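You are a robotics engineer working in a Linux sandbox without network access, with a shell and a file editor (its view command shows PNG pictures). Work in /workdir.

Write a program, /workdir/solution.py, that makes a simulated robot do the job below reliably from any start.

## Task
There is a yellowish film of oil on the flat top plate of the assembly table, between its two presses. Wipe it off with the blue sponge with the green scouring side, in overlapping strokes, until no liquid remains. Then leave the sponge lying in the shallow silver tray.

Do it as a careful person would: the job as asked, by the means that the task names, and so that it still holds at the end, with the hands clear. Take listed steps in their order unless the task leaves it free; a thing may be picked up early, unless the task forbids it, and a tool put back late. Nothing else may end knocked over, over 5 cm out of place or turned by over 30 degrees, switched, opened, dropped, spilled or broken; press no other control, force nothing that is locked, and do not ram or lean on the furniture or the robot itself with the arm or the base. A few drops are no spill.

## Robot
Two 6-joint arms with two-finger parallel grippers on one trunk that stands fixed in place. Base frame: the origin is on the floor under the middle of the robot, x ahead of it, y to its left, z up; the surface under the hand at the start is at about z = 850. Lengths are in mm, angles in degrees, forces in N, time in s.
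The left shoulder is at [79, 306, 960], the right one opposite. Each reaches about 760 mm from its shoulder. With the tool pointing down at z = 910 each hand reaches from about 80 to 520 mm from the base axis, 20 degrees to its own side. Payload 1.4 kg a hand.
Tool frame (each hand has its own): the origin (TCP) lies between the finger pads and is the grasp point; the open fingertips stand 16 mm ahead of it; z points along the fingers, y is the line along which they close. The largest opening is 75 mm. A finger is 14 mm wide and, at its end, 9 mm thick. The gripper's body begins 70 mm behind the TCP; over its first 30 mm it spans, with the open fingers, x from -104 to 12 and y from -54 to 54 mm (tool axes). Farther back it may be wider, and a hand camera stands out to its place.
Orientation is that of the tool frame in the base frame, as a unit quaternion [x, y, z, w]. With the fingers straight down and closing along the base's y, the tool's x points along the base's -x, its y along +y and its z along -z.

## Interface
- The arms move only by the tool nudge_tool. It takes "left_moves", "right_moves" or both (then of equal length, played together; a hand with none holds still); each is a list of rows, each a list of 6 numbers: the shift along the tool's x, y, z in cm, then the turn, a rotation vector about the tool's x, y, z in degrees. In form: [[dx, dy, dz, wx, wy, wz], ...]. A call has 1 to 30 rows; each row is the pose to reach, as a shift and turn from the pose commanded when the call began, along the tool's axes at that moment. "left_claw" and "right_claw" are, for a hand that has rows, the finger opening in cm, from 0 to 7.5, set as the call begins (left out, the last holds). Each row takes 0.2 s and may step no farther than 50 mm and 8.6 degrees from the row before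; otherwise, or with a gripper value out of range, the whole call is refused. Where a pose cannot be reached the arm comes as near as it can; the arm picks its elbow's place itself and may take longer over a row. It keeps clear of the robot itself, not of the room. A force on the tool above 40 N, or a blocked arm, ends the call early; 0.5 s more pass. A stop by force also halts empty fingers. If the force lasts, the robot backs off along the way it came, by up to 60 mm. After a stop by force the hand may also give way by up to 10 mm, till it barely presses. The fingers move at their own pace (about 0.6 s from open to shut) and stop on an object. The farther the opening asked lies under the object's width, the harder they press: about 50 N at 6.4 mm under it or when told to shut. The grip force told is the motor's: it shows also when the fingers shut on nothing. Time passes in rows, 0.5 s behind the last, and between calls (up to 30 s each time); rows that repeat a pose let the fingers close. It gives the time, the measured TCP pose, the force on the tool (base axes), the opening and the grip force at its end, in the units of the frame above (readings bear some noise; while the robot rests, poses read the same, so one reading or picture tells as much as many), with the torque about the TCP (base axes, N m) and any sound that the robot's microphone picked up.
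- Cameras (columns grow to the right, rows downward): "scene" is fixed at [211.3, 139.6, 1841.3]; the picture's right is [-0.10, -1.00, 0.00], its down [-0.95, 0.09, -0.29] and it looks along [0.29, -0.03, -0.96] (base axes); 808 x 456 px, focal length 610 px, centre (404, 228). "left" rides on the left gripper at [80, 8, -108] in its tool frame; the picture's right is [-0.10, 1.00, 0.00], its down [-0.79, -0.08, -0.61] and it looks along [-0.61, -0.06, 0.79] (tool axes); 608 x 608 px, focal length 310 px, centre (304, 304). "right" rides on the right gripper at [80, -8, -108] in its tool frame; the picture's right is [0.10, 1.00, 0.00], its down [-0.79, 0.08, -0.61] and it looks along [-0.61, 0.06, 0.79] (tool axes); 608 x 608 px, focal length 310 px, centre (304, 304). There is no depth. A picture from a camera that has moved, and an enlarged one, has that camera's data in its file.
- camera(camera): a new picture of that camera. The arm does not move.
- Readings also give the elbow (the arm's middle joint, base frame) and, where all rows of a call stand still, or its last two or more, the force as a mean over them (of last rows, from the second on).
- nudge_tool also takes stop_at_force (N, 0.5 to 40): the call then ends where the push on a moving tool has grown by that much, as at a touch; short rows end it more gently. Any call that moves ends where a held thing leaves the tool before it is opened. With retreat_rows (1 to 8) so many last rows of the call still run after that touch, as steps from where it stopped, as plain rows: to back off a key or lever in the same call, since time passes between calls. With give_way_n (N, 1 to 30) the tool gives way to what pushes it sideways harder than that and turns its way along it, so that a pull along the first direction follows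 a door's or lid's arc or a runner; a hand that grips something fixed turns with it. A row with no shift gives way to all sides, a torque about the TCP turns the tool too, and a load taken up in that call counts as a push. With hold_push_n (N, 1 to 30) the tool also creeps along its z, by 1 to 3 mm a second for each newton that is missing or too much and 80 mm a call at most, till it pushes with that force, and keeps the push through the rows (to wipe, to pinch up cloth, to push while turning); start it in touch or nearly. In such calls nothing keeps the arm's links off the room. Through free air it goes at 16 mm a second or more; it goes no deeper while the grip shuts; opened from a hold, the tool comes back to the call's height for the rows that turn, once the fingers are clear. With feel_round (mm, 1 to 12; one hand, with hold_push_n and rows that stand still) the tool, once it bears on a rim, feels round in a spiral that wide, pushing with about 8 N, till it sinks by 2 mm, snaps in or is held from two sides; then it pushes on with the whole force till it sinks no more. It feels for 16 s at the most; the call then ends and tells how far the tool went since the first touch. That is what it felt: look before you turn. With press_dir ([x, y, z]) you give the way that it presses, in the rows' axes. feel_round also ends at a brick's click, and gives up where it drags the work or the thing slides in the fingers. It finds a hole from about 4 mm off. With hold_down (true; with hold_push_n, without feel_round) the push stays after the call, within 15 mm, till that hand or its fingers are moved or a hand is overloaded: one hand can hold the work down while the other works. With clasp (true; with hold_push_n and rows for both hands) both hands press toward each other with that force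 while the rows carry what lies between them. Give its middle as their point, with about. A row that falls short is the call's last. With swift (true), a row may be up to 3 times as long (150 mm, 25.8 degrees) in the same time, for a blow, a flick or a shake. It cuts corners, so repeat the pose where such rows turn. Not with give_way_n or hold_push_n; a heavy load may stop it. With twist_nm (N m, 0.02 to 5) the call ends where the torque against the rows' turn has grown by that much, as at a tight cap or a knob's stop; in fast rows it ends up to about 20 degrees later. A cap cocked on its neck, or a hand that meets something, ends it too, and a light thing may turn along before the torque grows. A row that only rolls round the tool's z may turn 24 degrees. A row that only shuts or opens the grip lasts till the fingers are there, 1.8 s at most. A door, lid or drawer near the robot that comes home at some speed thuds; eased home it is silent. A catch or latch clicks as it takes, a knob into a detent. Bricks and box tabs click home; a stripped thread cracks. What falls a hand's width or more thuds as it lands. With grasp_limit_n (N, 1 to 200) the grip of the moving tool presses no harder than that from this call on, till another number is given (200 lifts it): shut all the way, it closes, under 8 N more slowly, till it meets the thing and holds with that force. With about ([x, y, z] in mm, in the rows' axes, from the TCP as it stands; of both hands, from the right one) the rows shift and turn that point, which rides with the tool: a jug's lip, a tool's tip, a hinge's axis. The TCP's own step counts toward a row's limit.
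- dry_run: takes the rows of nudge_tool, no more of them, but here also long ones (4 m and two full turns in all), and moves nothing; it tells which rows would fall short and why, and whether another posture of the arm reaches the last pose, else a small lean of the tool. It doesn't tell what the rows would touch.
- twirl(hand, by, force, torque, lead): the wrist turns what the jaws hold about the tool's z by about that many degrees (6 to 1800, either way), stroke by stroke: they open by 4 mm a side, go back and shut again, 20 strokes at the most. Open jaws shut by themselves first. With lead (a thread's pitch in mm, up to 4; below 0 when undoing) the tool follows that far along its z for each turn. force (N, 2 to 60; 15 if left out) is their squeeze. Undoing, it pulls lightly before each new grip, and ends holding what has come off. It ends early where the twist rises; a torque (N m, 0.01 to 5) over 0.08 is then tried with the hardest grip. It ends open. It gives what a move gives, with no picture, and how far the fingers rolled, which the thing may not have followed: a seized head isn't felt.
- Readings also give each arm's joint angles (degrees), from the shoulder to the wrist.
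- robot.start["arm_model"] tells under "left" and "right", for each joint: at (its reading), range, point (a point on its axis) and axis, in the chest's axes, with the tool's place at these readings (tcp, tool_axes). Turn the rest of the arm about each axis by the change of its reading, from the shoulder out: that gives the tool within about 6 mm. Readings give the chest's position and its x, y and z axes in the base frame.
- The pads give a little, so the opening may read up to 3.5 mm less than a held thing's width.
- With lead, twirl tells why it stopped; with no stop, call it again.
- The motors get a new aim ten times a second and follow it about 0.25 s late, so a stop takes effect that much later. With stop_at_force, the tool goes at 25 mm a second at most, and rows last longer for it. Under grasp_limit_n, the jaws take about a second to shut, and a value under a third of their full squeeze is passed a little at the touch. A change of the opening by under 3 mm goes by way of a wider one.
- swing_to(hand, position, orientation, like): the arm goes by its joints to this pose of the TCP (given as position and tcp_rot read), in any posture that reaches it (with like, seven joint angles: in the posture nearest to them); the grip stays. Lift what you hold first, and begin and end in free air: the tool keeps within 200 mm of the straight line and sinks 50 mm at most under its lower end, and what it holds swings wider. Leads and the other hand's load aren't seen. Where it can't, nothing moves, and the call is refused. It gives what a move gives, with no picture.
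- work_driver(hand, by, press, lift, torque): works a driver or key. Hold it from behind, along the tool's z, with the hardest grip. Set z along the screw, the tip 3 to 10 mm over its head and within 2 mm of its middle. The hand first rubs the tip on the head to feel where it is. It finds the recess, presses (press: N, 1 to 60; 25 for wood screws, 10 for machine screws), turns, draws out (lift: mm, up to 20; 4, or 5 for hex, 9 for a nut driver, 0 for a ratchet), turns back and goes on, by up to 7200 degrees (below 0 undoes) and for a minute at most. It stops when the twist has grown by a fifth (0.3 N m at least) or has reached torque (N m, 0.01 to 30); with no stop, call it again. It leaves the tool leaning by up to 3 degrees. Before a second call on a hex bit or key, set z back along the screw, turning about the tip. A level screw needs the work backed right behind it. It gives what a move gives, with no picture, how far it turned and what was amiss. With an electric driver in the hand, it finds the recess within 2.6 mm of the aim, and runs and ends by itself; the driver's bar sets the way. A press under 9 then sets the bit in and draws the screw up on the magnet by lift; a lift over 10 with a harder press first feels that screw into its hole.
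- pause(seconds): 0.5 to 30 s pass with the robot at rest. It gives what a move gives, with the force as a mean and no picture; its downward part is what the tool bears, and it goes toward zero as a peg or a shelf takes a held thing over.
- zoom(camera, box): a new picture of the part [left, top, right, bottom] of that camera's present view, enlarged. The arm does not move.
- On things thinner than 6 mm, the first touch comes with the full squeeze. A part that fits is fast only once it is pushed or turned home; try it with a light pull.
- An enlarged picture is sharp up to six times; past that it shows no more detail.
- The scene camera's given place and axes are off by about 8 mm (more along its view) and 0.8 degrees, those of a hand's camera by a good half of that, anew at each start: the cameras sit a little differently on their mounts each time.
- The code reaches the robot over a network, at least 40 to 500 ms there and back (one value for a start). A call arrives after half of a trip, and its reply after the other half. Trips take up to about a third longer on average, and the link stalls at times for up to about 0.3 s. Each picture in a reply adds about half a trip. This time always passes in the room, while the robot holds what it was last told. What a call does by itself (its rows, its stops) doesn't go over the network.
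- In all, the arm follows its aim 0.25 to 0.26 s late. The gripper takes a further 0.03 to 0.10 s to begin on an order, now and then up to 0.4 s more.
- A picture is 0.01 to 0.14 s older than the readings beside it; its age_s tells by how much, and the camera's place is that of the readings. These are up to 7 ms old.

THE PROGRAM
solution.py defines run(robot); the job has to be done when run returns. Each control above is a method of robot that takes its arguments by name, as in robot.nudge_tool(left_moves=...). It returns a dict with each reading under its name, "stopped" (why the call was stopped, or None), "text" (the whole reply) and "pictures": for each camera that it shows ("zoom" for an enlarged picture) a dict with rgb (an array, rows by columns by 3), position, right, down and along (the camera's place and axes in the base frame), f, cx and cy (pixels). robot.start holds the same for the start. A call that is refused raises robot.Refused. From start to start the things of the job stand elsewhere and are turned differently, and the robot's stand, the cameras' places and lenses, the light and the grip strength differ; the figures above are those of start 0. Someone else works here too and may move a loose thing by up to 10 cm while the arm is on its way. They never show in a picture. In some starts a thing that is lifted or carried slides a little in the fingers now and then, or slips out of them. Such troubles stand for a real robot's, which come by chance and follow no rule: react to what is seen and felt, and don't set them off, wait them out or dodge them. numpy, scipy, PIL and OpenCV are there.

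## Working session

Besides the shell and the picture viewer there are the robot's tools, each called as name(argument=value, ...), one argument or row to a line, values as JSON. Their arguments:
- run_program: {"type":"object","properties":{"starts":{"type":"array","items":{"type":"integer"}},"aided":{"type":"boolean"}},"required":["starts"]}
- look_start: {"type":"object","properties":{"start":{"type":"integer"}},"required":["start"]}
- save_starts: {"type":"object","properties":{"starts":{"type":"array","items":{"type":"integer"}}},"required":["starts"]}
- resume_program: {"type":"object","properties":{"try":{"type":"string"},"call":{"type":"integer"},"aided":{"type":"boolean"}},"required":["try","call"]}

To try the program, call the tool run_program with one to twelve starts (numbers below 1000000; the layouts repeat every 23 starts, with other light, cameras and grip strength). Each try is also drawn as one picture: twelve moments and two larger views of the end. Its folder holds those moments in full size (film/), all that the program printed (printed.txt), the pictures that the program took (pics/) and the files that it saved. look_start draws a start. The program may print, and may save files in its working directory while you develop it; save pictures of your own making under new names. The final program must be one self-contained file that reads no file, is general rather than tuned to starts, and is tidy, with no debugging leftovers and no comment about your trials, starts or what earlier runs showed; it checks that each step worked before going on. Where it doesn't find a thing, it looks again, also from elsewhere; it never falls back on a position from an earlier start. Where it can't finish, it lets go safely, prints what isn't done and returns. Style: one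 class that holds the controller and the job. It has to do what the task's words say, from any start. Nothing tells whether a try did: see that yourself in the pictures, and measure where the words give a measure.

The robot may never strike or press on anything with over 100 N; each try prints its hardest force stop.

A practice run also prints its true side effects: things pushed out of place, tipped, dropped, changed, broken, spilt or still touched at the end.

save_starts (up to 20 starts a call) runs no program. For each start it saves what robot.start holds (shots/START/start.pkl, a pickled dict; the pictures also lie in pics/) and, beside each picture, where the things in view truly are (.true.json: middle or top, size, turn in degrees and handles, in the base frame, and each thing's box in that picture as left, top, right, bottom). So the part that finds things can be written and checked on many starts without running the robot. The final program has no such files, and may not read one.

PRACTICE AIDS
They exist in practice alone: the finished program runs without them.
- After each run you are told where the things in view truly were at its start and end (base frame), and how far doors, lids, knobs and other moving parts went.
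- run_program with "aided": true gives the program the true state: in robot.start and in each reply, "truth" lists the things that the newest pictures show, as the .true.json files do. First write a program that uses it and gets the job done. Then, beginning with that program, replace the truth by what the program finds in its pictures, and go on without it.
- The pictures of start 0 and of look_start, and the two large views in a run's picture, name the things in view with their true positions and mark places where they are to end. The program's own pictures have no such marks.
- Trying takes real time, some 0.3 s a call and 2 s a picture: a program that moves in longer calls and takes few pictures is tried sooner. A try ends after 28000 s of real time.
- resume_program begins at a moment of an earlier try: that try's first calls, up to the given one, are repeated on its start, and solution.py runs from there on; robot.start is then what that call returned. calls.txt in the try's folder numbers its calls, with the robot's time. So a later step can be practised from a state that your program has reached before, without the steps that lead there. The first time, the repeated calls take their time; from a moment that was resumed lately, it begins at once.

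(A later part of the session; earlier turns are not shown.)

run_program(
  starts=[107,108,110,111,112,113,114,118],
)

```text
start 107: the program ran to its end; ended at 267 s after 88 calls; force stops 0; side effects: none; picture: runs/025_start107/film.png
truly, at the start (base frame, mm): sponge middle [536.0, 57.0, 866.0]; weighing tray top [696.0, 27.0, 854.0], turned -105.0 degrees; weighing tray middle [696.0, 27.0, 858.0], turned -105.0 degrees; right press ram middle [778.0, -336.0, 948.0], slid to 0.0 (shut 0.0, open 50.0)
truly, at the end (base frame, mm): sponge middle [686.0, -8.0, 870.0]; weighing tray top [696.0, 27.0, 854.0], turned -105.0 degrees
truly, parts that move: right press ram slides from 0 (shut) to 50 (open) mm: 0 at the start, 0 to 0 on the way, 0 at the end; left press ram slides from 0 (shut) to 50 (open) mm: 0 at the start, 0 to 0 on the way, 0 at the end
The oil is wiped off.
The sponge lies in the tray.

start 108: the program ran to its end; ended at 290 s after 97 calls; force stops 0; side effects: none; picture: runs/025_start108/film.png
truly, at the start (base frame, mm): sponge middle [467.0, 151.0, 866.0]; weighing tray top [712.0, 22.0, 854.0], turned 151.0 degrees
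truly, at the end (base frame, mm): sponge middle [672.0, 47.0, 870.0]; weighing tray top [712.0, 22.0, 854.0], turned 151.0 degrees
truly, parts that move: left press ram slides from 0 (shut) to 50 (open) mm: 0 at the start, 0 to 0 on the way, 0 at the end; right press ram slides from 0 (shut) to 50 (open) mm: 0 at the start, 0 to 0 on the way, 0 at the end
The oil is wiped off.
The sponge lies in the tray.

start 110: the program ran to its end; ended at 233 s after 82 calls; force stops 0; side effects: none; picture: runs/025_start110/film.png
truly, at the start (base frame, mm): sponge middle [559.0, 23.0, 866.0]; weighing tray top [748.0, -134.0, 854.0], turned -162.0 degrees
truly, at the end (base frame, mm): sponge middle [708.0, -147.0, 870.0]; weighing tray top [748.0, -134.0, 854.0], turned -162.0 degrees
truly, parts that move: left press ram slides from 0 (shut) to 50 (open) mm: 0 at the start, 0 to 0 on the way, 0 at the end; right press ram slides from 0 (shut) to 50 (open) mm: 0 at the start, 0 to 0 on the way, 0 at the end
The oil is wiped off.
The sponge lies in the tray.

start 111: the program ran to its end; ended at 251 s after 82 calls; force stops 0; side effects: none; picture: runs/025_start111/film.png
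truly, at the start (base frame, mm): sponge middle [457.0, 100.0, 866.0]; weighing tray top [654.0, -48.0, 854.0], turned -47.0 degrees; weighing tray middle [654.0, -48.0, 858.0], turned -47.0 degrees; right press ram middle [778.0, -286.0, 948.0], slid to 0.0 (shut 0.0, open 50.0)
truly, at the end (base frame, mm): sponge middle [626.0, -6.0, 870.0]; weighing tray top [655.0, -45.0, 854.0], turned -48.0 degrees
truly, parts that move: right press ram slides from 0 (shut) to 50 (open) mm: 0 at the start, 0 to 0 on the way, 0 at the end; left press ram slides from 0 (shut) to 50 (open) mm: 0 at the start, 0 to 0 on the way, 0 at the end
The oil is wiped off.
The sponge lies in the tray.

start 112: the program ran to its end; ended at 254 s after 89 calls; force stops 0; side effects: none; picture: runs/025_start112/film.png
truly, at the start (base frame, mm): sponge middle [452.0, 182.0, 866.0]; weighing tray top [678.0, 0.0, 854.0], turned 172.0 degrees; left closing rod middle [598.0, -517.0, 981.0], turned to -0.0 degrees (shut 0.0, open 80.0)
truly, at the end (base frame, mm): sponge middle [636.0, 4.0, 870.0]; weighing tray top [678.0, 0.0, 854.0], turned 172.0 degrees; left closing rod middle [598.0, -517.0, 981.0], turned to -0.0 degrees (shut 0.0, open 80.0)
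truly, parts that move: left closing rod turns from 0 (shut) to 80 (open) degrees: -0 at the start, -0 to -0 on the way, -0 at the end; left press ram slides from 0 (shut) to 50 (open) mm: 0 at the start, 0 to 0 on the way, 0 at the end; right press ram slides from 0 (shut) to 50 (open) mm: 0 at the start, 0 to 0 on the way, 0 at the end
The oil is wiped off.
The sponge lies in the tray.

start 113: the program ran to its end; ended at 227 s after 87 calls; force stops 0; side effects: none; picture: runs/025_start113/film.png
truly, at the start (base frame, mm): sponge middle [465.0, 70.0, 866.0]; weighing tray top [759.0, -167.0, 854.0], turned -59.0 degrees; weighing tray middle [759.0, -167.0, 858.0], turned -59.0 degrees; right press ram middle [778.0, -336.0, 948.0], slid to 0.0 (shut 0.0, open 50.0)
truly, at the end (base frame, mm): sponge middle [726.0, -109.0, 870.0]; weighing tray top [759.0, -167.0, 854.0], turned -59.0 degrees
truly, parts that move: right press ram slides from 0 (shut) to 50 (open) mm: 0 at the start, 0 to 0 on the way, 0 at the end; left press ram slides from 0 (shut) to 50 (open) mm: 0 at the start, 0 to 0 on the way, 0 at the end
The oil is wiped off.
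The sponge lies in the tray.

start 114: the program ran to its end; ended at 246 s after 89 calls; force stops 0; side effects: none; picture: runs/025_start114/film.png
truly, at the start (base frame, mm): sponge middle [494.0, 132.0, 866.0]; weighing tray top [707.0, 74.0, 854.0], turned -103.0 degrees
truly, at the end (base frame, mm): sponge middle [697.0, 33.0, 870.0]; weighing tray top [707.0, 74.0, 854.0], turned -103.0 degrees
truly, parts that move: left press ram slides from 0 (shut) to 50 (open) mm: 0 at the start, 0 to 0 on the way, 0 at the end; right press ram slides from 0 (shut) to 50 (open) mm: 0 at the start, 0 to 0 on the way, 0 at the end
The oil is wiped off.
The sponge lies in the tray.

start 118: the program ran to its end; ended at 365 s after 136 calls; force stops 0; side effects: none; picture: runs/025_start118/film.png
truly, at the start (base frame, mm): sponge middle [495.0, 147.0, 866.0]; weighing tray top [597.0, -77.0, 854.0], turned 89.0 degrees; weighing tray middle [597.0, -77.0, 858.0], turned 89.0 degrees
truly, at the end (base frame, mm): sponge middle [605.0, -30.0, 870.0]; weighing tray top [602.0, -75.0, 854.0], turned 87.0 degrees
truly, parts that move: right press ram slides from 0 (shut) to 50 (open) mm: 0 at the start, 0 to 0 on the way, 0 at the end; left press ram slides from 0 (shut) to 50 (open) mm: 0 at the start, 0 to 0 on the way, 0 at the end
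Trying anew: the right hand did not get where it was sent.
The oil is wiped off.
The sponge lies in the tray.
```

```bash
cd /workdir/runs; grep -v " send " 025_start118/dbg.txt | sed 's/true None//' | cut -c1-190 | sed -n 8,125p
```

```text
 35.7    follow r err [-2.2  0.7  1.5  0.3  0.4  0. ] press  F [-6.0, -3.6, -1.4] 
 35.7   travel r want [498.7  89.  953.4  71.4   0.   44. ] err [-2.2  0.7  1.5  0.3  0.4  0. ] room 53
 35.7   sight r err [-6.4 16.9 16.1] [ 3.6 -2.3  0.7] 
 51.0     follow r err [-0.3 -0.9 -2.6  0.2  0.3 -0.4] press  F [-1.1, 1.7, -1.5] 
 51.0    travel r want [ 224.7 -380.   972.6   20.     0.    15.2] err [-0.3 -0.9 -2.6  0.2  0.3 -0.4] room 77
 51.8   park r 
 51.8   locate_sponge   [499.  141.7 137. ]  margin -160.3 truemargin nan
 51.8   accept   off [-0.1  0.4  0.3  3.   1.6 -0.3] shift [13.3 -1.5  0. ] resid (array([-0.,  0.,  0.]), array([ 0.3, -0.3, -0.2]))
 51.8  register r 
 68.2   follow r err [ 0.6 -0.4  6.2 -0.4 -0.7  0.1] press  F [0.4, -1.3, 0.4] 
 69.2  travel r want [499.8  93.2 928.   90.4   0.   49.3] err [-0.7  1.4  0.2  0.3  0.2  0.2] room 72
 69.2  sight r err [ 1.5 -0.1  0. ] [ 0.2 -0.4 -0.2] 
 69.2  accept   off [-0.   0.4  0.3  3.1  1.6 -0.1] shift [13.2 -1.5  0. ] resid (array([ 0.1, -0. ,  0. ]), array([ 0.2, -0.2, -0.2]))
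 73.3   follow r err [ 2.7 -0.3 -2.  -0.2 -0.1 -0.1] press  F [-7.1, -5.1, -0.7] 
 81.5  go r want [499.5 133.2 908.   90.4   0.   49.3] err [-0.2 -1.2  7.2 -0.1  0.5  0.3] room 27
 85.0  follow r err [ 0.2  1.4  3.1  0.3 -0.8  0.3] press  F [6.5, 4.1, 1.7] 
 86.8  follow r err [-0.1 -0.8 -0.5 -0.3 -0.1 -0.4] press (0, 3.0) F [2.1, 1.4, 3.7] 
 95.5  follow r err [ 6.2 -2.6 -0.3 -1.1 -1.4  0.9] press (3.0, 3.0) F [3.7, 2.6, 0.9] 
 97.1  follow r err [ 2.9  0.6  3.9 -0.2 -0.8  0.7] press (3.0, 0) F [-1.8, -3.5, 0.3] 
 99.1   follow r err [-0.1 -1.5 -0.9 -0.2 -0.2  0. ] press  F [0.4, 0.6, -3.2] 
 99.1  let_go r 
 99.1 drag   
111.5   follow r err [-0.7  0.6 -0.2  0.4  0.1 -0.4] press  F [-1.5, 2.6, -1.9] 
111.5  travel r want [ 220.6 -380.   982.4   14.1    0.    16.1] err [-0.7  0.6 -0.2  0.4  0.1 -0.4] room 77
112.3 park r 
112.3 locate_tray   [601.  -79.2  89.5] 
112.3 locate_sponge   [456.  121.7 105. ]  margin -140.0 truemargin nan
112.3 plan_place r [574.9 -35.5 877.6  -0.5   0.2  45.3] price 5.7
112.3 plan_place l [596.7 -11.3 880.8 -84.7   5.8  47.1] price 1.9
132.0   follow r err [ 0.4  0.8  5.1 -0.3 -0.7  0.3] press  F [-6.6, -5.1, -2.1] 
133.3  travel r want [466.4  83.1 928.  105.    0.   44. ] err [-2.3 -0.4 -2.8  0.1  0.9 -0.3] room 21
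133.3  sight r err [0.3 0.6 1.2] [-0.5  0.5  0.6] 
133.3  accept   off [-0.   0.5  0.3  2.6  1.7  0.1] shift [11.3 -3.1  0. ] resid (array([0.1, 0.1, 0.1]), array([-0.4,  0.3,  0.4]))
137.0   follow r err [ 0.3 -1.5 -8.4 -0.1  0.5 -0.7] press  F [4.9, 2.0, 0.4] 
144.1  go r want [463.8  92.7 906.  105.    0.   44. ] err [ 1.9 -2.4  2.6 -0.1 -0.4 -0.4] room 35
144.1  sight r err [ 2.2 -2.4 -0.5] [-0.4  0.3  0. ] 
144.1  accept   off [-0.2  0.5  0.3  2.7  1.7 -0.2] shift [8.2 0.3 0. ] resid (array([ 0.4, -0.3,  0. ]), array([-0.3,  0.1,  0. ]))
Trying anew: the right hand did not get where it was sent.
170.6   follow r err [ 4.1 -1.2  1.9 -0.3  0.   0.7] press  F [-0.4, 2.7, -2.7] 
170.6  travel r want [ 227.  -379.2  996.    22.3    0.    27.7] err [ 4.1 -1.2  1.9 -0.3  0.   0.7] room 77
171.4 park r 
171.4 locate_tray   [601.  -79.2  89.5] 
171.4 locate_sponge   [456.  121.7 105. ]  margin -140.0 truemargin nan
171.4 plan_place r [575.4 -46.1 877.4  -0.5   0.6  43.9] price 5.4
171.4 plan_place l [596.4 -11.5 882.5 -87.1   8.4  49. ] price 2.5
192.7   follow r err [ 0.8 -0.9  5.4 -0.1 -0.7  0.6] press  F [-4.5, -2.8, -1.1] 
193.6  travel r want [445.3  74.3 928.   74.8   0.   44.7] err [ 0.6  0.   0.   0.1 -0.1 -0.1] room 82
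193.6  sight r err [-3.4  1.3 -0.4] [-0.  -0.4 -0.5] 
193.6  accept   off [-0.1  0.6  0.1  2.9  1.6 -0.1] shift [12.4 -2.1  0. ] resid (array([-0.3,  0. , -0.1]), array([-0. , -0.3, -0.4]))
196.2   follow r err [ 4.5  3.3  3.1  0.  -0.9  1.1] press  F [-5.3, -5.5, -0.8] 
201.0  go r want [455.8 112.9 908.   74.8   0.   44.7] err [ 0.3  0.6 -0.5  0.1  0.1  0.1] room 43
202.9  follow r err [ 0.5  1.2  3.7  0.  -0.1  0.4] press  F [0.9, 0.9, 2.4] 
204.5  follow r err [-0.2  0.5 -0.4 -0.2 -0.2  0.2] press (0, 3.0) F [2.1, 1.4, 4.9] 
212.6  follow r err [ 7.3 -3.4  1.9 -1.  -0.5  1.3] press (3.0, 3.0) F [3.5, 2.6, 2.2] 
214.3  follow r err [ 6.3 -0.9  4.4 -0.9 -0.2  1.5] press (3.0, 0) F [-2.0, -4.7, 1.0] 
216.2   follow r err [-1.5 -2.2 -6.1  0.4 -0.4 -0.6] press  F [0.1, 1.5, -1.9] 
216.2  let_go r 
216.2 drag   
230.8   follow r err [-0.8  0.8 -5.9 -0.1  0.8 -0.7] press  F [-0.5, 1.6, -1.5] 
230.8  travel r want [ 216.1 -380.  1000.    10.9    0.    29.9] err [-0.8  0.8 -5.9 -0.1  0.8 -0.7] room 74
231.6 park r 
231.6 locate_tray   [601.  -79.2  89.5] 
231.6 locate_sponge   [426.  113.7  59. ]  margin -168.2 truemargin nan
231.6 plan_place r [575.  -72.6 877.1  -0.4   0.1  44.1] price 5.3
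231.6 plan_place l [596.5 -11.1 880.7 -84.4   5.5  47.4] price 1.9
247.5   follow r err [ 1.7 -0.4  5.1 -0.2 -0.3  0.5] press  F [-5.7, -6.3, -1.0] 
249.4  travel r want [405.4  79.4 928.   59.    0.   44. ] err [ 1.2 -0.8  0.7 -0.  -0.1 -0.1] room 92
249.4  sight r err [-0.7  0.8  1.4] [ 0.   0.6 -0.3] 
249.4  accept   off [-0.2  0.5  0.2  3.1  1.5 -0.4] shift [13.1 -1.   0. ] resid (array([-0.4,  0.1,  0.2]), array([-0.3,  0.6, -0.1]))
251.4   follow r err [ 0.4  1.1  3.6  0.2 -0.1  0.5] press  F [1.3, -0.6, 1.8] 
255.2  go r want [410.5  88.  906.   59.    0.   44. ] err [-0.  -0.5  0.7 -0.1  0.   0. ] room 69
255.2  sight r err [ 0.2 -0.5  0.7] [-0.3  0.6 -0.2] 
255.2  accept   off [-0.3  0.6  0.2  3.   1.4 -0.5] shift [12.  -0.3  0. ] resid (array([-0.2, -0. ,  0.3]), array([-0.2,  0.6, -0.1]))
257.7   follow r err [-0.3  0.3 -0.3 -0.2 -0.3 -0. ] press  F [0.4, 0.5, 2.2] 
257.7  go r want [412.6  91.4 873.   59.    0.   44. ] err [-0.3  0.3 -0.3 -0.2 -0.3 -0. ] room 37
259.9 pick r 
262.0  follow r err [ 0.6 -0.7 -2.8 -0.3  0.  -0. ] press  F [0.4, 0.4, -2.3] 
262.0 go r want [408.8  86.2 911.2  58.8  -0.3  44. ] err [ 0.6 -0.7 -2.8 -0.3  0.  -0. ] room 72
262.0 check_grip r off [-0.2  0.6 -0.1] rot [ 0.2  0.6 -0.7] grip 58.0/2.6 believed [422.4 107.7 901.3  58.7   0.4  -0.8] 
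268.3   follow r err [-1.2  0.7 -0.5  0.8 -0.1 -0.6] press  F [1.4, 1.9, -0.9] 
268.3  travel r want [422.1 -75.  910.8  -0.2  -0.6  44.7] err [-1.2  0.7 -0.5  0.8 -0.1 -0.6] room 51
270.4  follow r err [-1.5 -1.1 -0.3 -0.4 -0.2 -0.3] press  F [-1.4, -1.0, 2.3] 
272.0  follow r err [-3.2 -1.4 -4.5  0.1 -0.5 -0.7] press (0, 3.0) F [-0.5, -0.8, 4.0] 
323.9  follow r err [-2.8  6.4 -0.3  0.9  0.9 -0.6] press (3.0, 3.0) F [1.1, 4.4, 1.6] 
325.4  follow r err [0.  2.  2.7 0.4 0.6 0.4] press (3.0, 0) F [0.4, 0.4, -1.0] 
327.6   follow r err [ 2.9 -0.8  1.7 -0.6  0.5  0.2] press  F [0.5, -0.5, -2.3] 
327.6  go r want [413.2 -66.7 911.8   1.    0.9  44.5] err [ 2.9 -0.8  1.7 -0.6  0.5  0.2] room 54
327.6  check_grip r off [0.3 0.1 0.3] rot [-0.2  1.  -1.2] grip 58.2/2.5 believed [442.4 -67.  907.1   0.3   2.3  -0.5] 
327.6 stroke r 
330.3   follow r err [-1.3  0.3  1.4  0.3  0.1 -0.2] press  F [1.2, 2.9, 0.1] 
330.3  travel r want [ 380.2 -116.2  910.2    4.5   -1.    45.2] err [-1.3  0.3  1.4  0.3  0.1 -0.2] room 39
330.3 step_aside r 
330.3  oil_in   [(192, array([678.3, -94.8]))] view 1.00
330.3 oil_left   False
330.3  locate_tray   [606.  -78.2  87. ] 
330.3  plan_place r [581.7 -38.2 876.4  -2.8  -1.1  45.1] price 5.3
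336.9   follow r err [ 0.4 -0.   1.2 -0.  -0.4  0.2] press  F [-5.4, -4.0, -0.6] 
336.9  travel r want [574.1 -42.  910.3  -2.8  -1.1  45.1] err [ 0.4 -0.   1.2 -0.  -0.4  0.2] room 67
336.9  check_grip r off [0.2 0.1 0.2] rot [-0.2  1.1 -1.2] grip 58.2/3.0 believed [600.8 -43.4 905.4  -3.   -0.3   0.1] 
336.9  tray_moved   False (array([600. , -75.2,  90. ]), np.float32(0.20401095))
340.8   follow r err [-0.1  0.   2.6 -0.3 -0.1  0.3] press  F [-0.3, 0.5, 2.6] 
341.7  go r want [577.9 -40.1 893.3  -2.8  -1.1  45.1] err [-0.  -0.1 -0.5  0.1  0.2 -0.2] room 50
344.9  follow r err [-0.1 -0.3 -0.5 -0.1  0.2 -0. ] press  F [-2.2, -1.1, 0.6] 
349.2   follow r err [-0.5  1.3 -5.1  0.3 -0.2 -0.3] press  F [0.5, -1.7, -1.8] 
349.2  let_go r 
349.2 place r 
363.1   follow r err [-0.4  0.2 -1.8  0.2  0.2 -0.3] press  F [-0.5, 2.3, 0.8] 
363.1  travel r want [ 220.6 -380.   968.4   13.6    0.     9.4] err [-0.4  0.2 -1.8  0.2  0.2 -0.3] room 75
363.8 park r 
363.8 locate_tray   [606.  -78.2  87. ] 
363.8 locate_sponge   [609.  -33.3 178. ]  margin 8.4 truemargin nan
363.8  oil_in   [] view 1.00
363.8 oil_left   False
The oil is wiped off.
The sponge lies in the tray.
```

View /workdir/runs/025_start118/film.png

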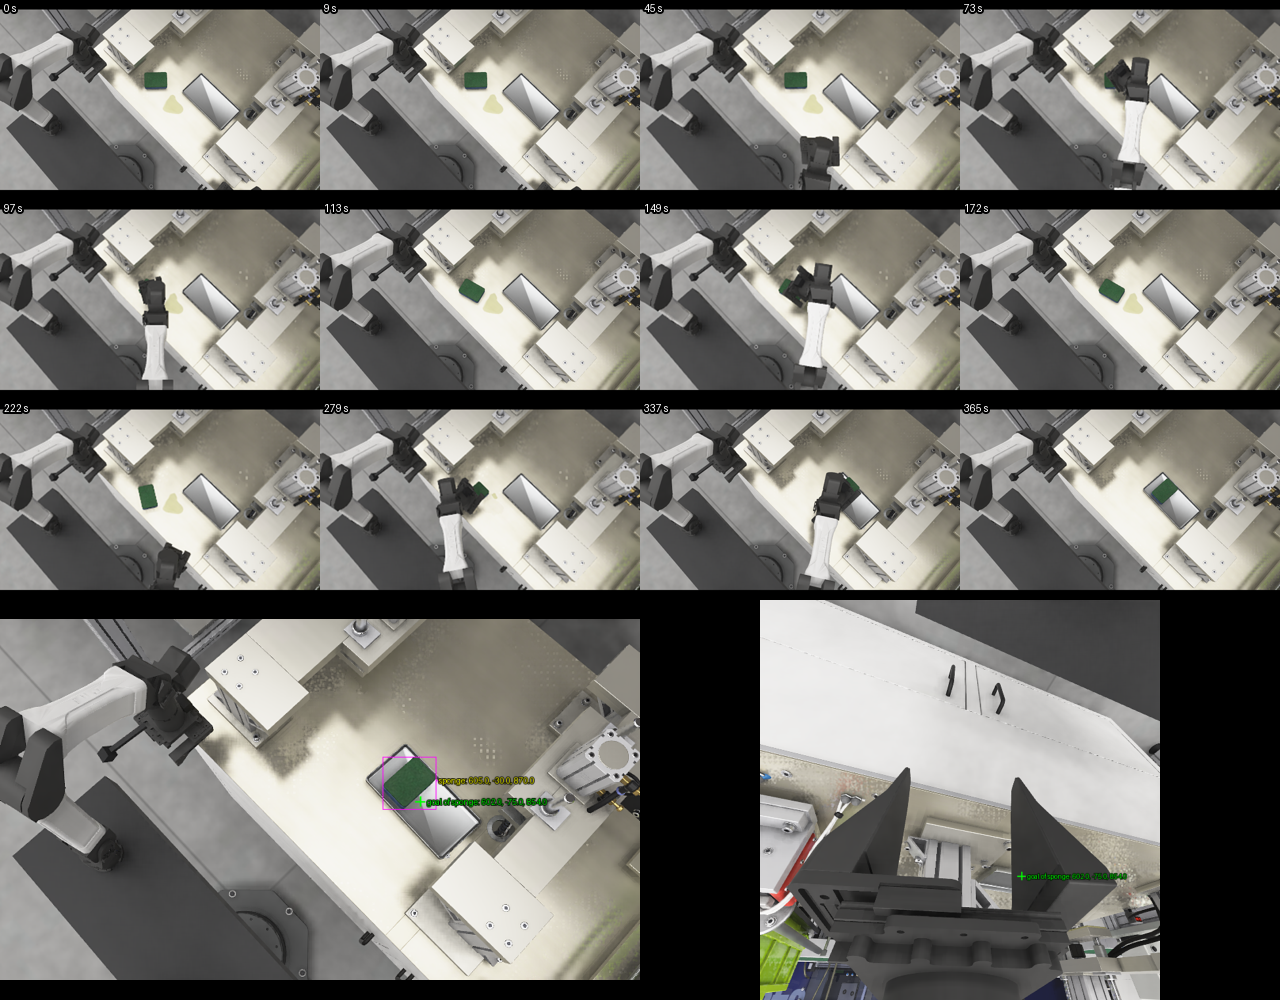

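```bash
cd /workdir/dev; ls; ls parts; wc -l parts/* main.py; cat mk.sh; ls ../runs | tail -20
```

```text
a.png
b.png
ba.py
ba2.py
cams.pkl
data.pkl
dbg.py
e1.py
e2.py
e3.py
e4.py
e5.py
edit.py
enh.py
enum1.py
enum2.py
exp1.py
exp2.py
exp3.py
fit.py
geo.py
kin.py
lib1.py
lib2.py
m1040.png
m862.png
main.py
mk.sh
mont.py
mos.py
o0.png
o1.png
o1.txt
o2.txt
ovl.py
parts
parts_bak1
probe.py
probe2.py
sc.py
t.py
t1.py
t2.py
t3.py
t4.py
t5.py
t6.py
t7.py
t8.py
tips.py
tr.pkl
v2.py
v3.py
v4.py
view.py
a_head.py
b_geo.py
c_vis.py
d_cls.py
    86 parts/a_head.py
   210 parts/b_geo.py
   224 parts/c_vis.py
   793 parts/d_cls.py
  1313 main.py
  2626 total
#!/bin/bash
cd /workdir/dev; cat parts/*.py > main.py
if [ "$1" = final ]; then cp main.py ../solution.py; fi
if [ "$1" = dbg ]; then cat main.py dbg.py > ../solution.py; fi
021_start17
021_start2
022_start1
023_start1
024_start1
024_start11
024_start13
024_start14
024_start5
024_start6
024_start7
024_start9
025_start107
025_start108
025_start110
025_start111
025_start112
025_start113
025_start114
025_start118
```

```bash
cd /workdir/dev; cat parts/a_head.py parts/b_geo.py
```

```text
"""Wipes the oil film off the assembly table with the sponge and leaves the sponge in the tray.

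Lengths are in mm and angles in degrees. Things are located in the frame that the scene camera
reports; each hand is registered to that frame by its own camera's view of the sponge.
"""
import cv2
import numpy as np
from scipy import fft, ndimage
from scipy.optimize import least_squares
from scipy.spatial.transform import Rotation

HANDS = ("right", "left")
SIDE = {"right": -1, "left": 1}
UP = np.array([0.0, 0.0, 1.0])
RISE = np.append(UP, (0, 0, 0))

# The assembly table. Its frame has the origin on the front edge, midway between the presses.
TABLE_Z = 850.0
TABLE_LEFT_EDGE = 436.0
PRESS_TOP_Z = 1036.0
PRESS_TOPS = [  # x from, x to, y from, y to
    (97, 197, 193, 361), (197, 571, 223, 361), (310, 555, 154, 223), (571, 670, 193, 361),
    (99, 206, -364, -194), (206, 581, -325, -235), (310, 535, -235, -178), (581, 683, -325, -151)]
PRESS_BOLTS = [(x + dx, y + dy) for x, y in ((115, 291), (611, 301), (121, -342), (623, -289))
               for dx in (0, 39.5) for dy in (0, 39.5)]
FIXTURES = np.array([(*top, 1000, 1038) for top in PRESS_TOPS] + [
    (97, 197, 250, 370, 850, 1000), (97, 150, 205, 250, 930, 1000), (83, 198, 241, 398, 850, 872),
    (325, 555, 160, 280, 915, 1000), (333, 533, 175, 280, 1038, 1150),
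    (571, 670, 230, 370, 850, 1000),
    (83, 183, -370, -250, 850, 1000), (99, 206, -250, -215, 930, 1000),
    (58, 173, -383, -216, 850, 872),
    (320, 535, -325, -182, 915, 1000), (318, 533, -290, -205, 1038, 1150),
    (560, 683, -340, -170, 850, 1000),
    (296, 346, -260, -210, 850, 890), (45, 750, -900, -400, 850, 990)], float)

# The loose things, as half sizes.
SPONGE = np.array([47.5, 31.9, 15.0])
SPONGE_GREEN_FROM = 8.4
SPONGE_CORNER = 8.0
SPONGE_REST = 16.0
SPONGE_PINCH = 0.011  # how much its end narrows for each mm that the fingers press in
SPONGE_TIPPING = 30.0  # how far friction shifts the bearing point of a sponge drawn by its top
TRAY_RIM = np.array([113.5, 58.5])
TRAY_INSIDE = np.array([112.0, 57.0])
TRAY_RIM_Z = 866.0
TRAY_FLOOR_Z = 854.0

# The arms.
ARM_BASE = np.array([60.0, 300.0, 960.0])
SHOULDER, UPPER_ARM, FOREARM, WRIST_LINK = 20.0, 264.0, 252.1, 74.1
STRAIGHT_ELBOW, LEAST_BEND = 13.77, 6.23
WRIST_IN_TOOL = np.array([-44.0, 0.0, -166.3])
JOINT_LOW = np.array([-146.0, -86.0, 31.0, -86.0, 4.0, -116.0])  # keeps the elbow bent
JOINT_HIGH = np.array([171.0, 116.0, 173.0, 86.0, 176.0, 116.0])
JOINT_SPARE = 1.8  # how far a command may go beyond these
TRUNK = np.array([-200.0, 115.0, -420.0, 420.0, 0.0, 975.0])
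UPPER_ARM_RADIUS = 42.0
JOINT_STIFFNESS = np.radians([80e3, 80e3, 80e3, 10e3, 10e3, 10e3])  # N mm per degree
JOINT_LAG = np.array([0.28, 0.8, 0.75, 0.7, 0.5, 0.35])  # how far friction holds a joint back
JOINT_DOUBT = np.array([0.6, 0.6, 0.6, 2.5, 2.5, 2.5])  # how far a joint's reading may be off
SCENE_DOUBT = np.array([15.0, 15.0])
JAWS_OPEN = 75.0
FINGER_BALLS = np.array(  # x, y of an open finger, z, radius
    [(0, 42, 8, 8), (-25, 50, -20, 12), (0, 62, -56, 14), (-45, 62, -56, 14), (-92, 62, -56, 14)],
    float)
BODY_BALLS = np.array(
    [(92, 0, -124, 16), (45, 0, -124, 8), (-85, 0, -98, 16)]
    + [(x, y, -76, 14) for x in (0, -45, -92) for y in (-40, 0, 40)]
    + [(-44, 0, z, 31) for z in (-110, -140, -170)], float)
FINGERTIP = np.array([6.0, 38.9, 14.0])
FINGERTIP_OUTLINES = [  # in the right hand's picture: apex; rows under it with left and right edge
    ((220, 262), [(1, -2.1, 2.1), (3, -4, 4.5), (6, -6.4, 4.7), (15, -14, 5.5), (36, -32.2, 4.1)]),
    ((391, 277), [(1, -3, 3), (3, -4, 4.6), (6, -5, 6.8), (15, -7.8, 13.3), (36, -9.4, 29)])]

# The job. Offsets are from the sponge's middle: ahead, to the left, up.
TOOL_TILT = 44.0  # leaning forward gives the reach and keeps the hand under the presses' tops
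GRIP = np.array([-26.0, 0.0, 7.0])
POISED = GRIP + (-4, 0, 33)
HOVER = GRIP + (-14, 0, 55)
PRESS_HEIGHT = 26.0
JAWS_HOLD, JAWS_PRESS, JAWS_RELEASE = 55.0, 36.0, 72.0
GRIP_FORCE, WIPE_FORCE, DRAG_FORCE = 4.5, 3.0, 3.0
FREE_HEIGHT, CARRY_HEIGHT = 50.0, 38.0
ROOMY, TIGHT = 25.0, 8.0
NEAREST, WIDEST = 210.0, 380.0  # bounds for the hands, ahead and to the side
FAST, STEADY, SLOW, CREEP = 25.0, 11.0, 6.0, 1.5  # mm a row


# ---------------------------------------------------------------- geometry and kinematics

def wrap(angle, period=360.0):
    return (angle + period / 2) % period - period / 2


def turn(points, angle):
    """Points (x, y) or (x, y, z) turned about the vertical."""
    points, angle = np.asarray(points, float), np.radians(angle)
    cos, sin = np.cos(angle), np.sin(angle)
    x, y = points[..., 0], points[..., 1]
    parts = [x * cos - y * sin, x * sin + y * cos, *np.moveaxis(points[..., 2:], -1, 0)]
    return np.stack(np.broadcast_arrays(*parts), -1)


def from_frame(frame, points):
    """Points given in a level frame (x, y, yaw), in the frame that holds it."""
    frame = np.asarray(frame, float)
    points = turn(points, frame[..., 2])
    points[..., :2] += frame[..., :2]
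    return points


def into_frame(frame, points):
    """Points as seen from a level frame (x, y, yaw)."""
    points = np.array(points, float)
    points[..., :2] -= frame[..., :2]
    return turn(points, -frame[..., 2])


def same_place(one, other, tolerance):
    """Whether two level frames of a thing that is alike at both ends nearly agree."""
    return max(np.linalg.norm(one[:2] - other[:2]), abs(wrap(one[2] - other[2], 180))) < tolerance


def attitude(angles):
    """Rotation matrices for (heading, lean to the side, pitch of the nose upward)."""
    angles = np.asarray(angles, float)
    flat = angles.reshape(-1, 3) * [1, 1, -1]
    return Rotation.from_euler("ZXY", flat, degrees=True).as_matrix().reshape(angles.shape + (3,))


def angles_of(rotation):
    flat = Rotation.from_matrix(rotation.reshape(-1, 3, 3)).as_euler("ZXY", degrees=True)
    return (flat * [1, 1, -1]).reshape(rotation.shape[:-1])


def tool_axes(pose):
    """The tool's axes at a pose (x, y, z, heading, lean, tilt); at no tilt it points down."""
    return attitude(pose[..., 3:]) * [-1, 1, -1]


def tool_pose(position, axes):
    return np.concatenate([position, angles_of(axes * [-1, 1, -1])], -1)


def dot(a, b):
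    return (a * b).sum(-1)


def solve_arm(hand, position, axes):
    """The joint angles that bring the tool there, and where shoulder, elbow and wrist then are."""
    side = SIDE[hand]
    base = ARM_BASE * [1, side, 1]
    hub = position + axes @ WRIST_IN_TOOL
    swing = np.arctan2(hub[..., 1] - base[1], hub[..., 0] - base[0])
    out = np.stack([np.cos(swing), np.sin(swing), 0 * swing], -1)
    across = np.cross(UP, out)

    def pointing(angle):
        return np.sin(angle)[..., None] * out + np.cos(angle)[..., None] * UP

    x, z = axes[..., 0], axes[..., 2]
    pitch = np.arctan2(dot(z, out), z[..., 2]) % (2 * np.pi)
    motor = np.cross(pointing(pitch), across)
    shoulder, wrist = base + SHOULDER * out, hub - WRIST_LINK * pointing(pitch)
    ahead, above = dot(wrist - shoulder, out), wrist[..., 2] - base[2]
    cosine = (ahead ** 2 + above ** 2 - UPPER_ARM ** 2 - FOREARM ** 2) / (2 * UPPER_ARM * FOREARM)
    needed = np.arccos(np.clip(cosine, -1, 1)) - 5 * np.maximum(cosine - 1, 0)
    bend, straight = np.maximum(needed, np.radians(LEAST_BEND)), np.radians(STRAIGHT_ELBOW)
    lift = np.arctan2(ahead, above) - np.arctan2(FOREARM * np.sin(bend),
                                                 UPPER_ARM + FOREARM * np.cos(bend))
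    joints = np.degrees(np.stack([
        -side * swing, lift, needed + straight, pitch - lift - bend - straight,
        np.pi / 2 + side * np.arcsin(np.clip(dot(z, across), -1, 1)),
        side * np.arctan2(dot(np.cross(motor, x), z), -dot(motor, x))], -1))
    return joints, (shoulder, shoulder + UPPER_ARM * pointing(lift), wrist, hub, motor)


def place_tool(hand, joints):
    """The tool's position and axes at these joint angles."""
    side = SIDE[hand]
    swing, lift, elbow, flex, lean, roll = np.moveaxis(np.radians(joints), -1, 0)
    pitch, fore = lift + elbow + flex, lift + elbow - np.radians(STRAIGHT_ELBOW)
    links = ((UPPER_ARM, lift), (FOREARM, fore), (WRIST_LINK, pitch))
    ahead = SHOULDER + sum(length * np.sin(angle) for length, angle in links)
    above = sum(length * np.cos(angle) for length, angle in links)
    hub = ARM_BASE * [1, side, 1] + turn(np.stack([ahead, 0 * ahead, above], -1),
                                         np.degrees(-side * swing))
    axes = (Rotation.from_euler("ZYX", np.stack([-side * swing, pitch,
                                                 -side * (lean - np.pi / 2)], -1))
            * Rotation.from_rotvec(np.multiply.outer(-side * roll, UP))).as_matrix()
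    return hub - axes @ WRIST_IN_TOOL, axes


def carry_points(position, axes, points):
    """Where points (n, 3) that ride with a frame are, for one or many places of that frame."""
    return position[..., None, :] + points @ np.swapaxes(axes, -1, -2)


def arm_balls(hand, position, axes, jaws):
    """Centres and radii of balls that cover the arm; the two fingertips come first."""
    shoulder, elbow, wrist, hub, motor = solve_arm(hand, position, axes)[1]
    fingers = FINGER_BALLS - [0, (JAWS_OPEN - jaws) / 2, 0, 0]
    both = np.stack([fingers, fingers * [1, -1, 1, 1]], 1).reshape(-1, 4)
    tool = np.concatenate([both, BODY_BALLS])
    links = [(hub + 45 * motor, 36), (hub + 75 * motor, 36), (wrist, 42),
             ((wrist + hub) / 2 + 35 * motor, 36), (elbow, 50)]
    links += [(elbow + part * (end - elbow), 38) for end in (wrist, shoulder)
              for part in (0.2, 0.4, 0.6, 0.8)]
    centres = [carry_points(position, axes, tool[:, :3]), np.stack([at for at, _ in links], -2)]
    return np.concatenate(centres, -2), np.append(tool[:, 3], [radius for _, radius in links])


def box_distance(points, boxes):
    """Distance from each point to the nearest box (from, to on each axis); negative inside."""
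    points = np.asarray(points, np.float32)
    nearest = np.full(points.shape[:-1], np.inf, np.float32)
    for box in np.asarray(boxes, np.float32):
        gaps = [np.maximum(low - points[..., axis], points[..., axis] - high)
                for axis, (low, high) in enumerate(box.reshape(-1, 2))]
        distance = np.sqrt(sum(np.maximum(gap, 0) ** 2 for gap in gaps))
        nearest = np.minimum(nearest, distance + np.minimum(np.maximum.reduce(gaps), 0))
    return nearest


def segment_distance(points, start, end):
    """Distance from each of some points (n, 3) to a line segment, for one or many segments."""
    offsets, line = points - start[..., None, :], (end - start)[..., None, :]
    along = np.clip(dot(offsets, line) / dot(line, line), 0, 1)
    return np.linalg.norm(offsets - along[..., None] * line, axis=-1)


def rectangle(half, step, centre=(0, 0)):
    """Points round a rectangle, and the direction of each one's normal."""
    points, normals = [], []
    for normal, (depth, length) in zip((0, 90, 180, 270), (half, half[::-1]) * 2):
        along = np.linspace(-length, length, max(2, int(2 * length / step) + 1))
        points.append(turn(np.stack([0 * along + depth, along], -1), normal))
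        normals.append(0 * along + normal)
    return np.concatenate(points) + centre, np.concatenate(normals)


def sponge_outline():
    """Points round the sponge's rounded corners, seen from above."""
    arc = turn([SPONGE_CORNER, 0], np.linspace(0, 90, 5)) + SPONGE[:2] - SPONGE_CORNER
    return np.concatenate([arc * [x, y] for x in (-1, 1) for y in (-1, 1)])


def sponge_slab(bottom, pinch=0.0):
    """Points that span the sponge from this height, above its middle, to its top. Fingers that
    hold it pinch its near end narrower, most of all at the top."""
    outline = sponge_outline()
    inset = outline * (1 - 1 / SPONGE[:2])
    layers = ((inset, bottom), (outline, bottom + 1), (outline, SPONGE[2] - 1), (inset, SPONGE[2]))
    points = np.concatenate([np.c_[ring, np.full(len(ring), z)] for ring, z in layers])
    points[:, 1] *= 1 - pinch * (points[:, 0] < 0) * (0.6 + 0.4 * points[:, 2] / SPONGE[2])
    return points


def tray_margin(tray, sponges):
    """How far inside the tray's walls sponges (x, y, yaw) lie; negative where they stick out."""
    outline = into_frame(tray, from_frame(sponges[..., None, :], sponge_outline()))
    return (TRAY_INSIDE - np.abs(outline)).min((-1, -2))


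def tray_gap(tray, sponges):
    """How far outside the tray sponges (x, y, yaw) lie; negative where they overlap it."""
    outline = from_frame(sponges[..., None, :], rectangle(SPONGE[:2], 12)[0])
    box = np.stack([-TRAY_RIM, TRAY_RIM], -1).reshape(1, 4)
    return box_distance(into_frame(tray, outline), box).min(-1)


def beside(sponges, z, offset, tilt=TOOL_TILT):
    """The tilted tool's poses at an offset from sponges (x, y, heading) whose middle is at z."""
    sponges, offset = np.asarray(sponges, float), np.asarray(offset, float)
    shift = turn(offset, sponges[..., 2])
    return np.stack(np.broadcast_arrays(
        sponges[..., 0] + shift[..., 0], sponges[..., 1] + shift[..., 1], z + shift[..., 2],
        wrap(sponges[..., 2]), 0.0, tilt), -1)


def sight_error(sight, offset, shift):
    """How far a hand's view of the sponge is from the scene camera's, in place and in turn, if
    its joints' readings are off by the offset and the scene is off by the shift."""
    position, axes = place_tool(sight["hand"], sight["joints"] + offset)
    turned = Rotation.from_matrix(axes @ sight["seen"][1] @ sight["lying"].T)
    return (position + shift + axes @ sight["seen"][0] - sight["middle"],
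            turned.as_rotvec(degrees=True) * sight["flat"])


def effort(moves):
    """The size of moves between poses, with a degree counted as three millimetres."""
    return np.linalg.norm(moves * [1, 1, 1, 3, 3, 3], axis=-1)


def shortfall(value, wanted):
    return np.maximum(wanted - value, 0)
```

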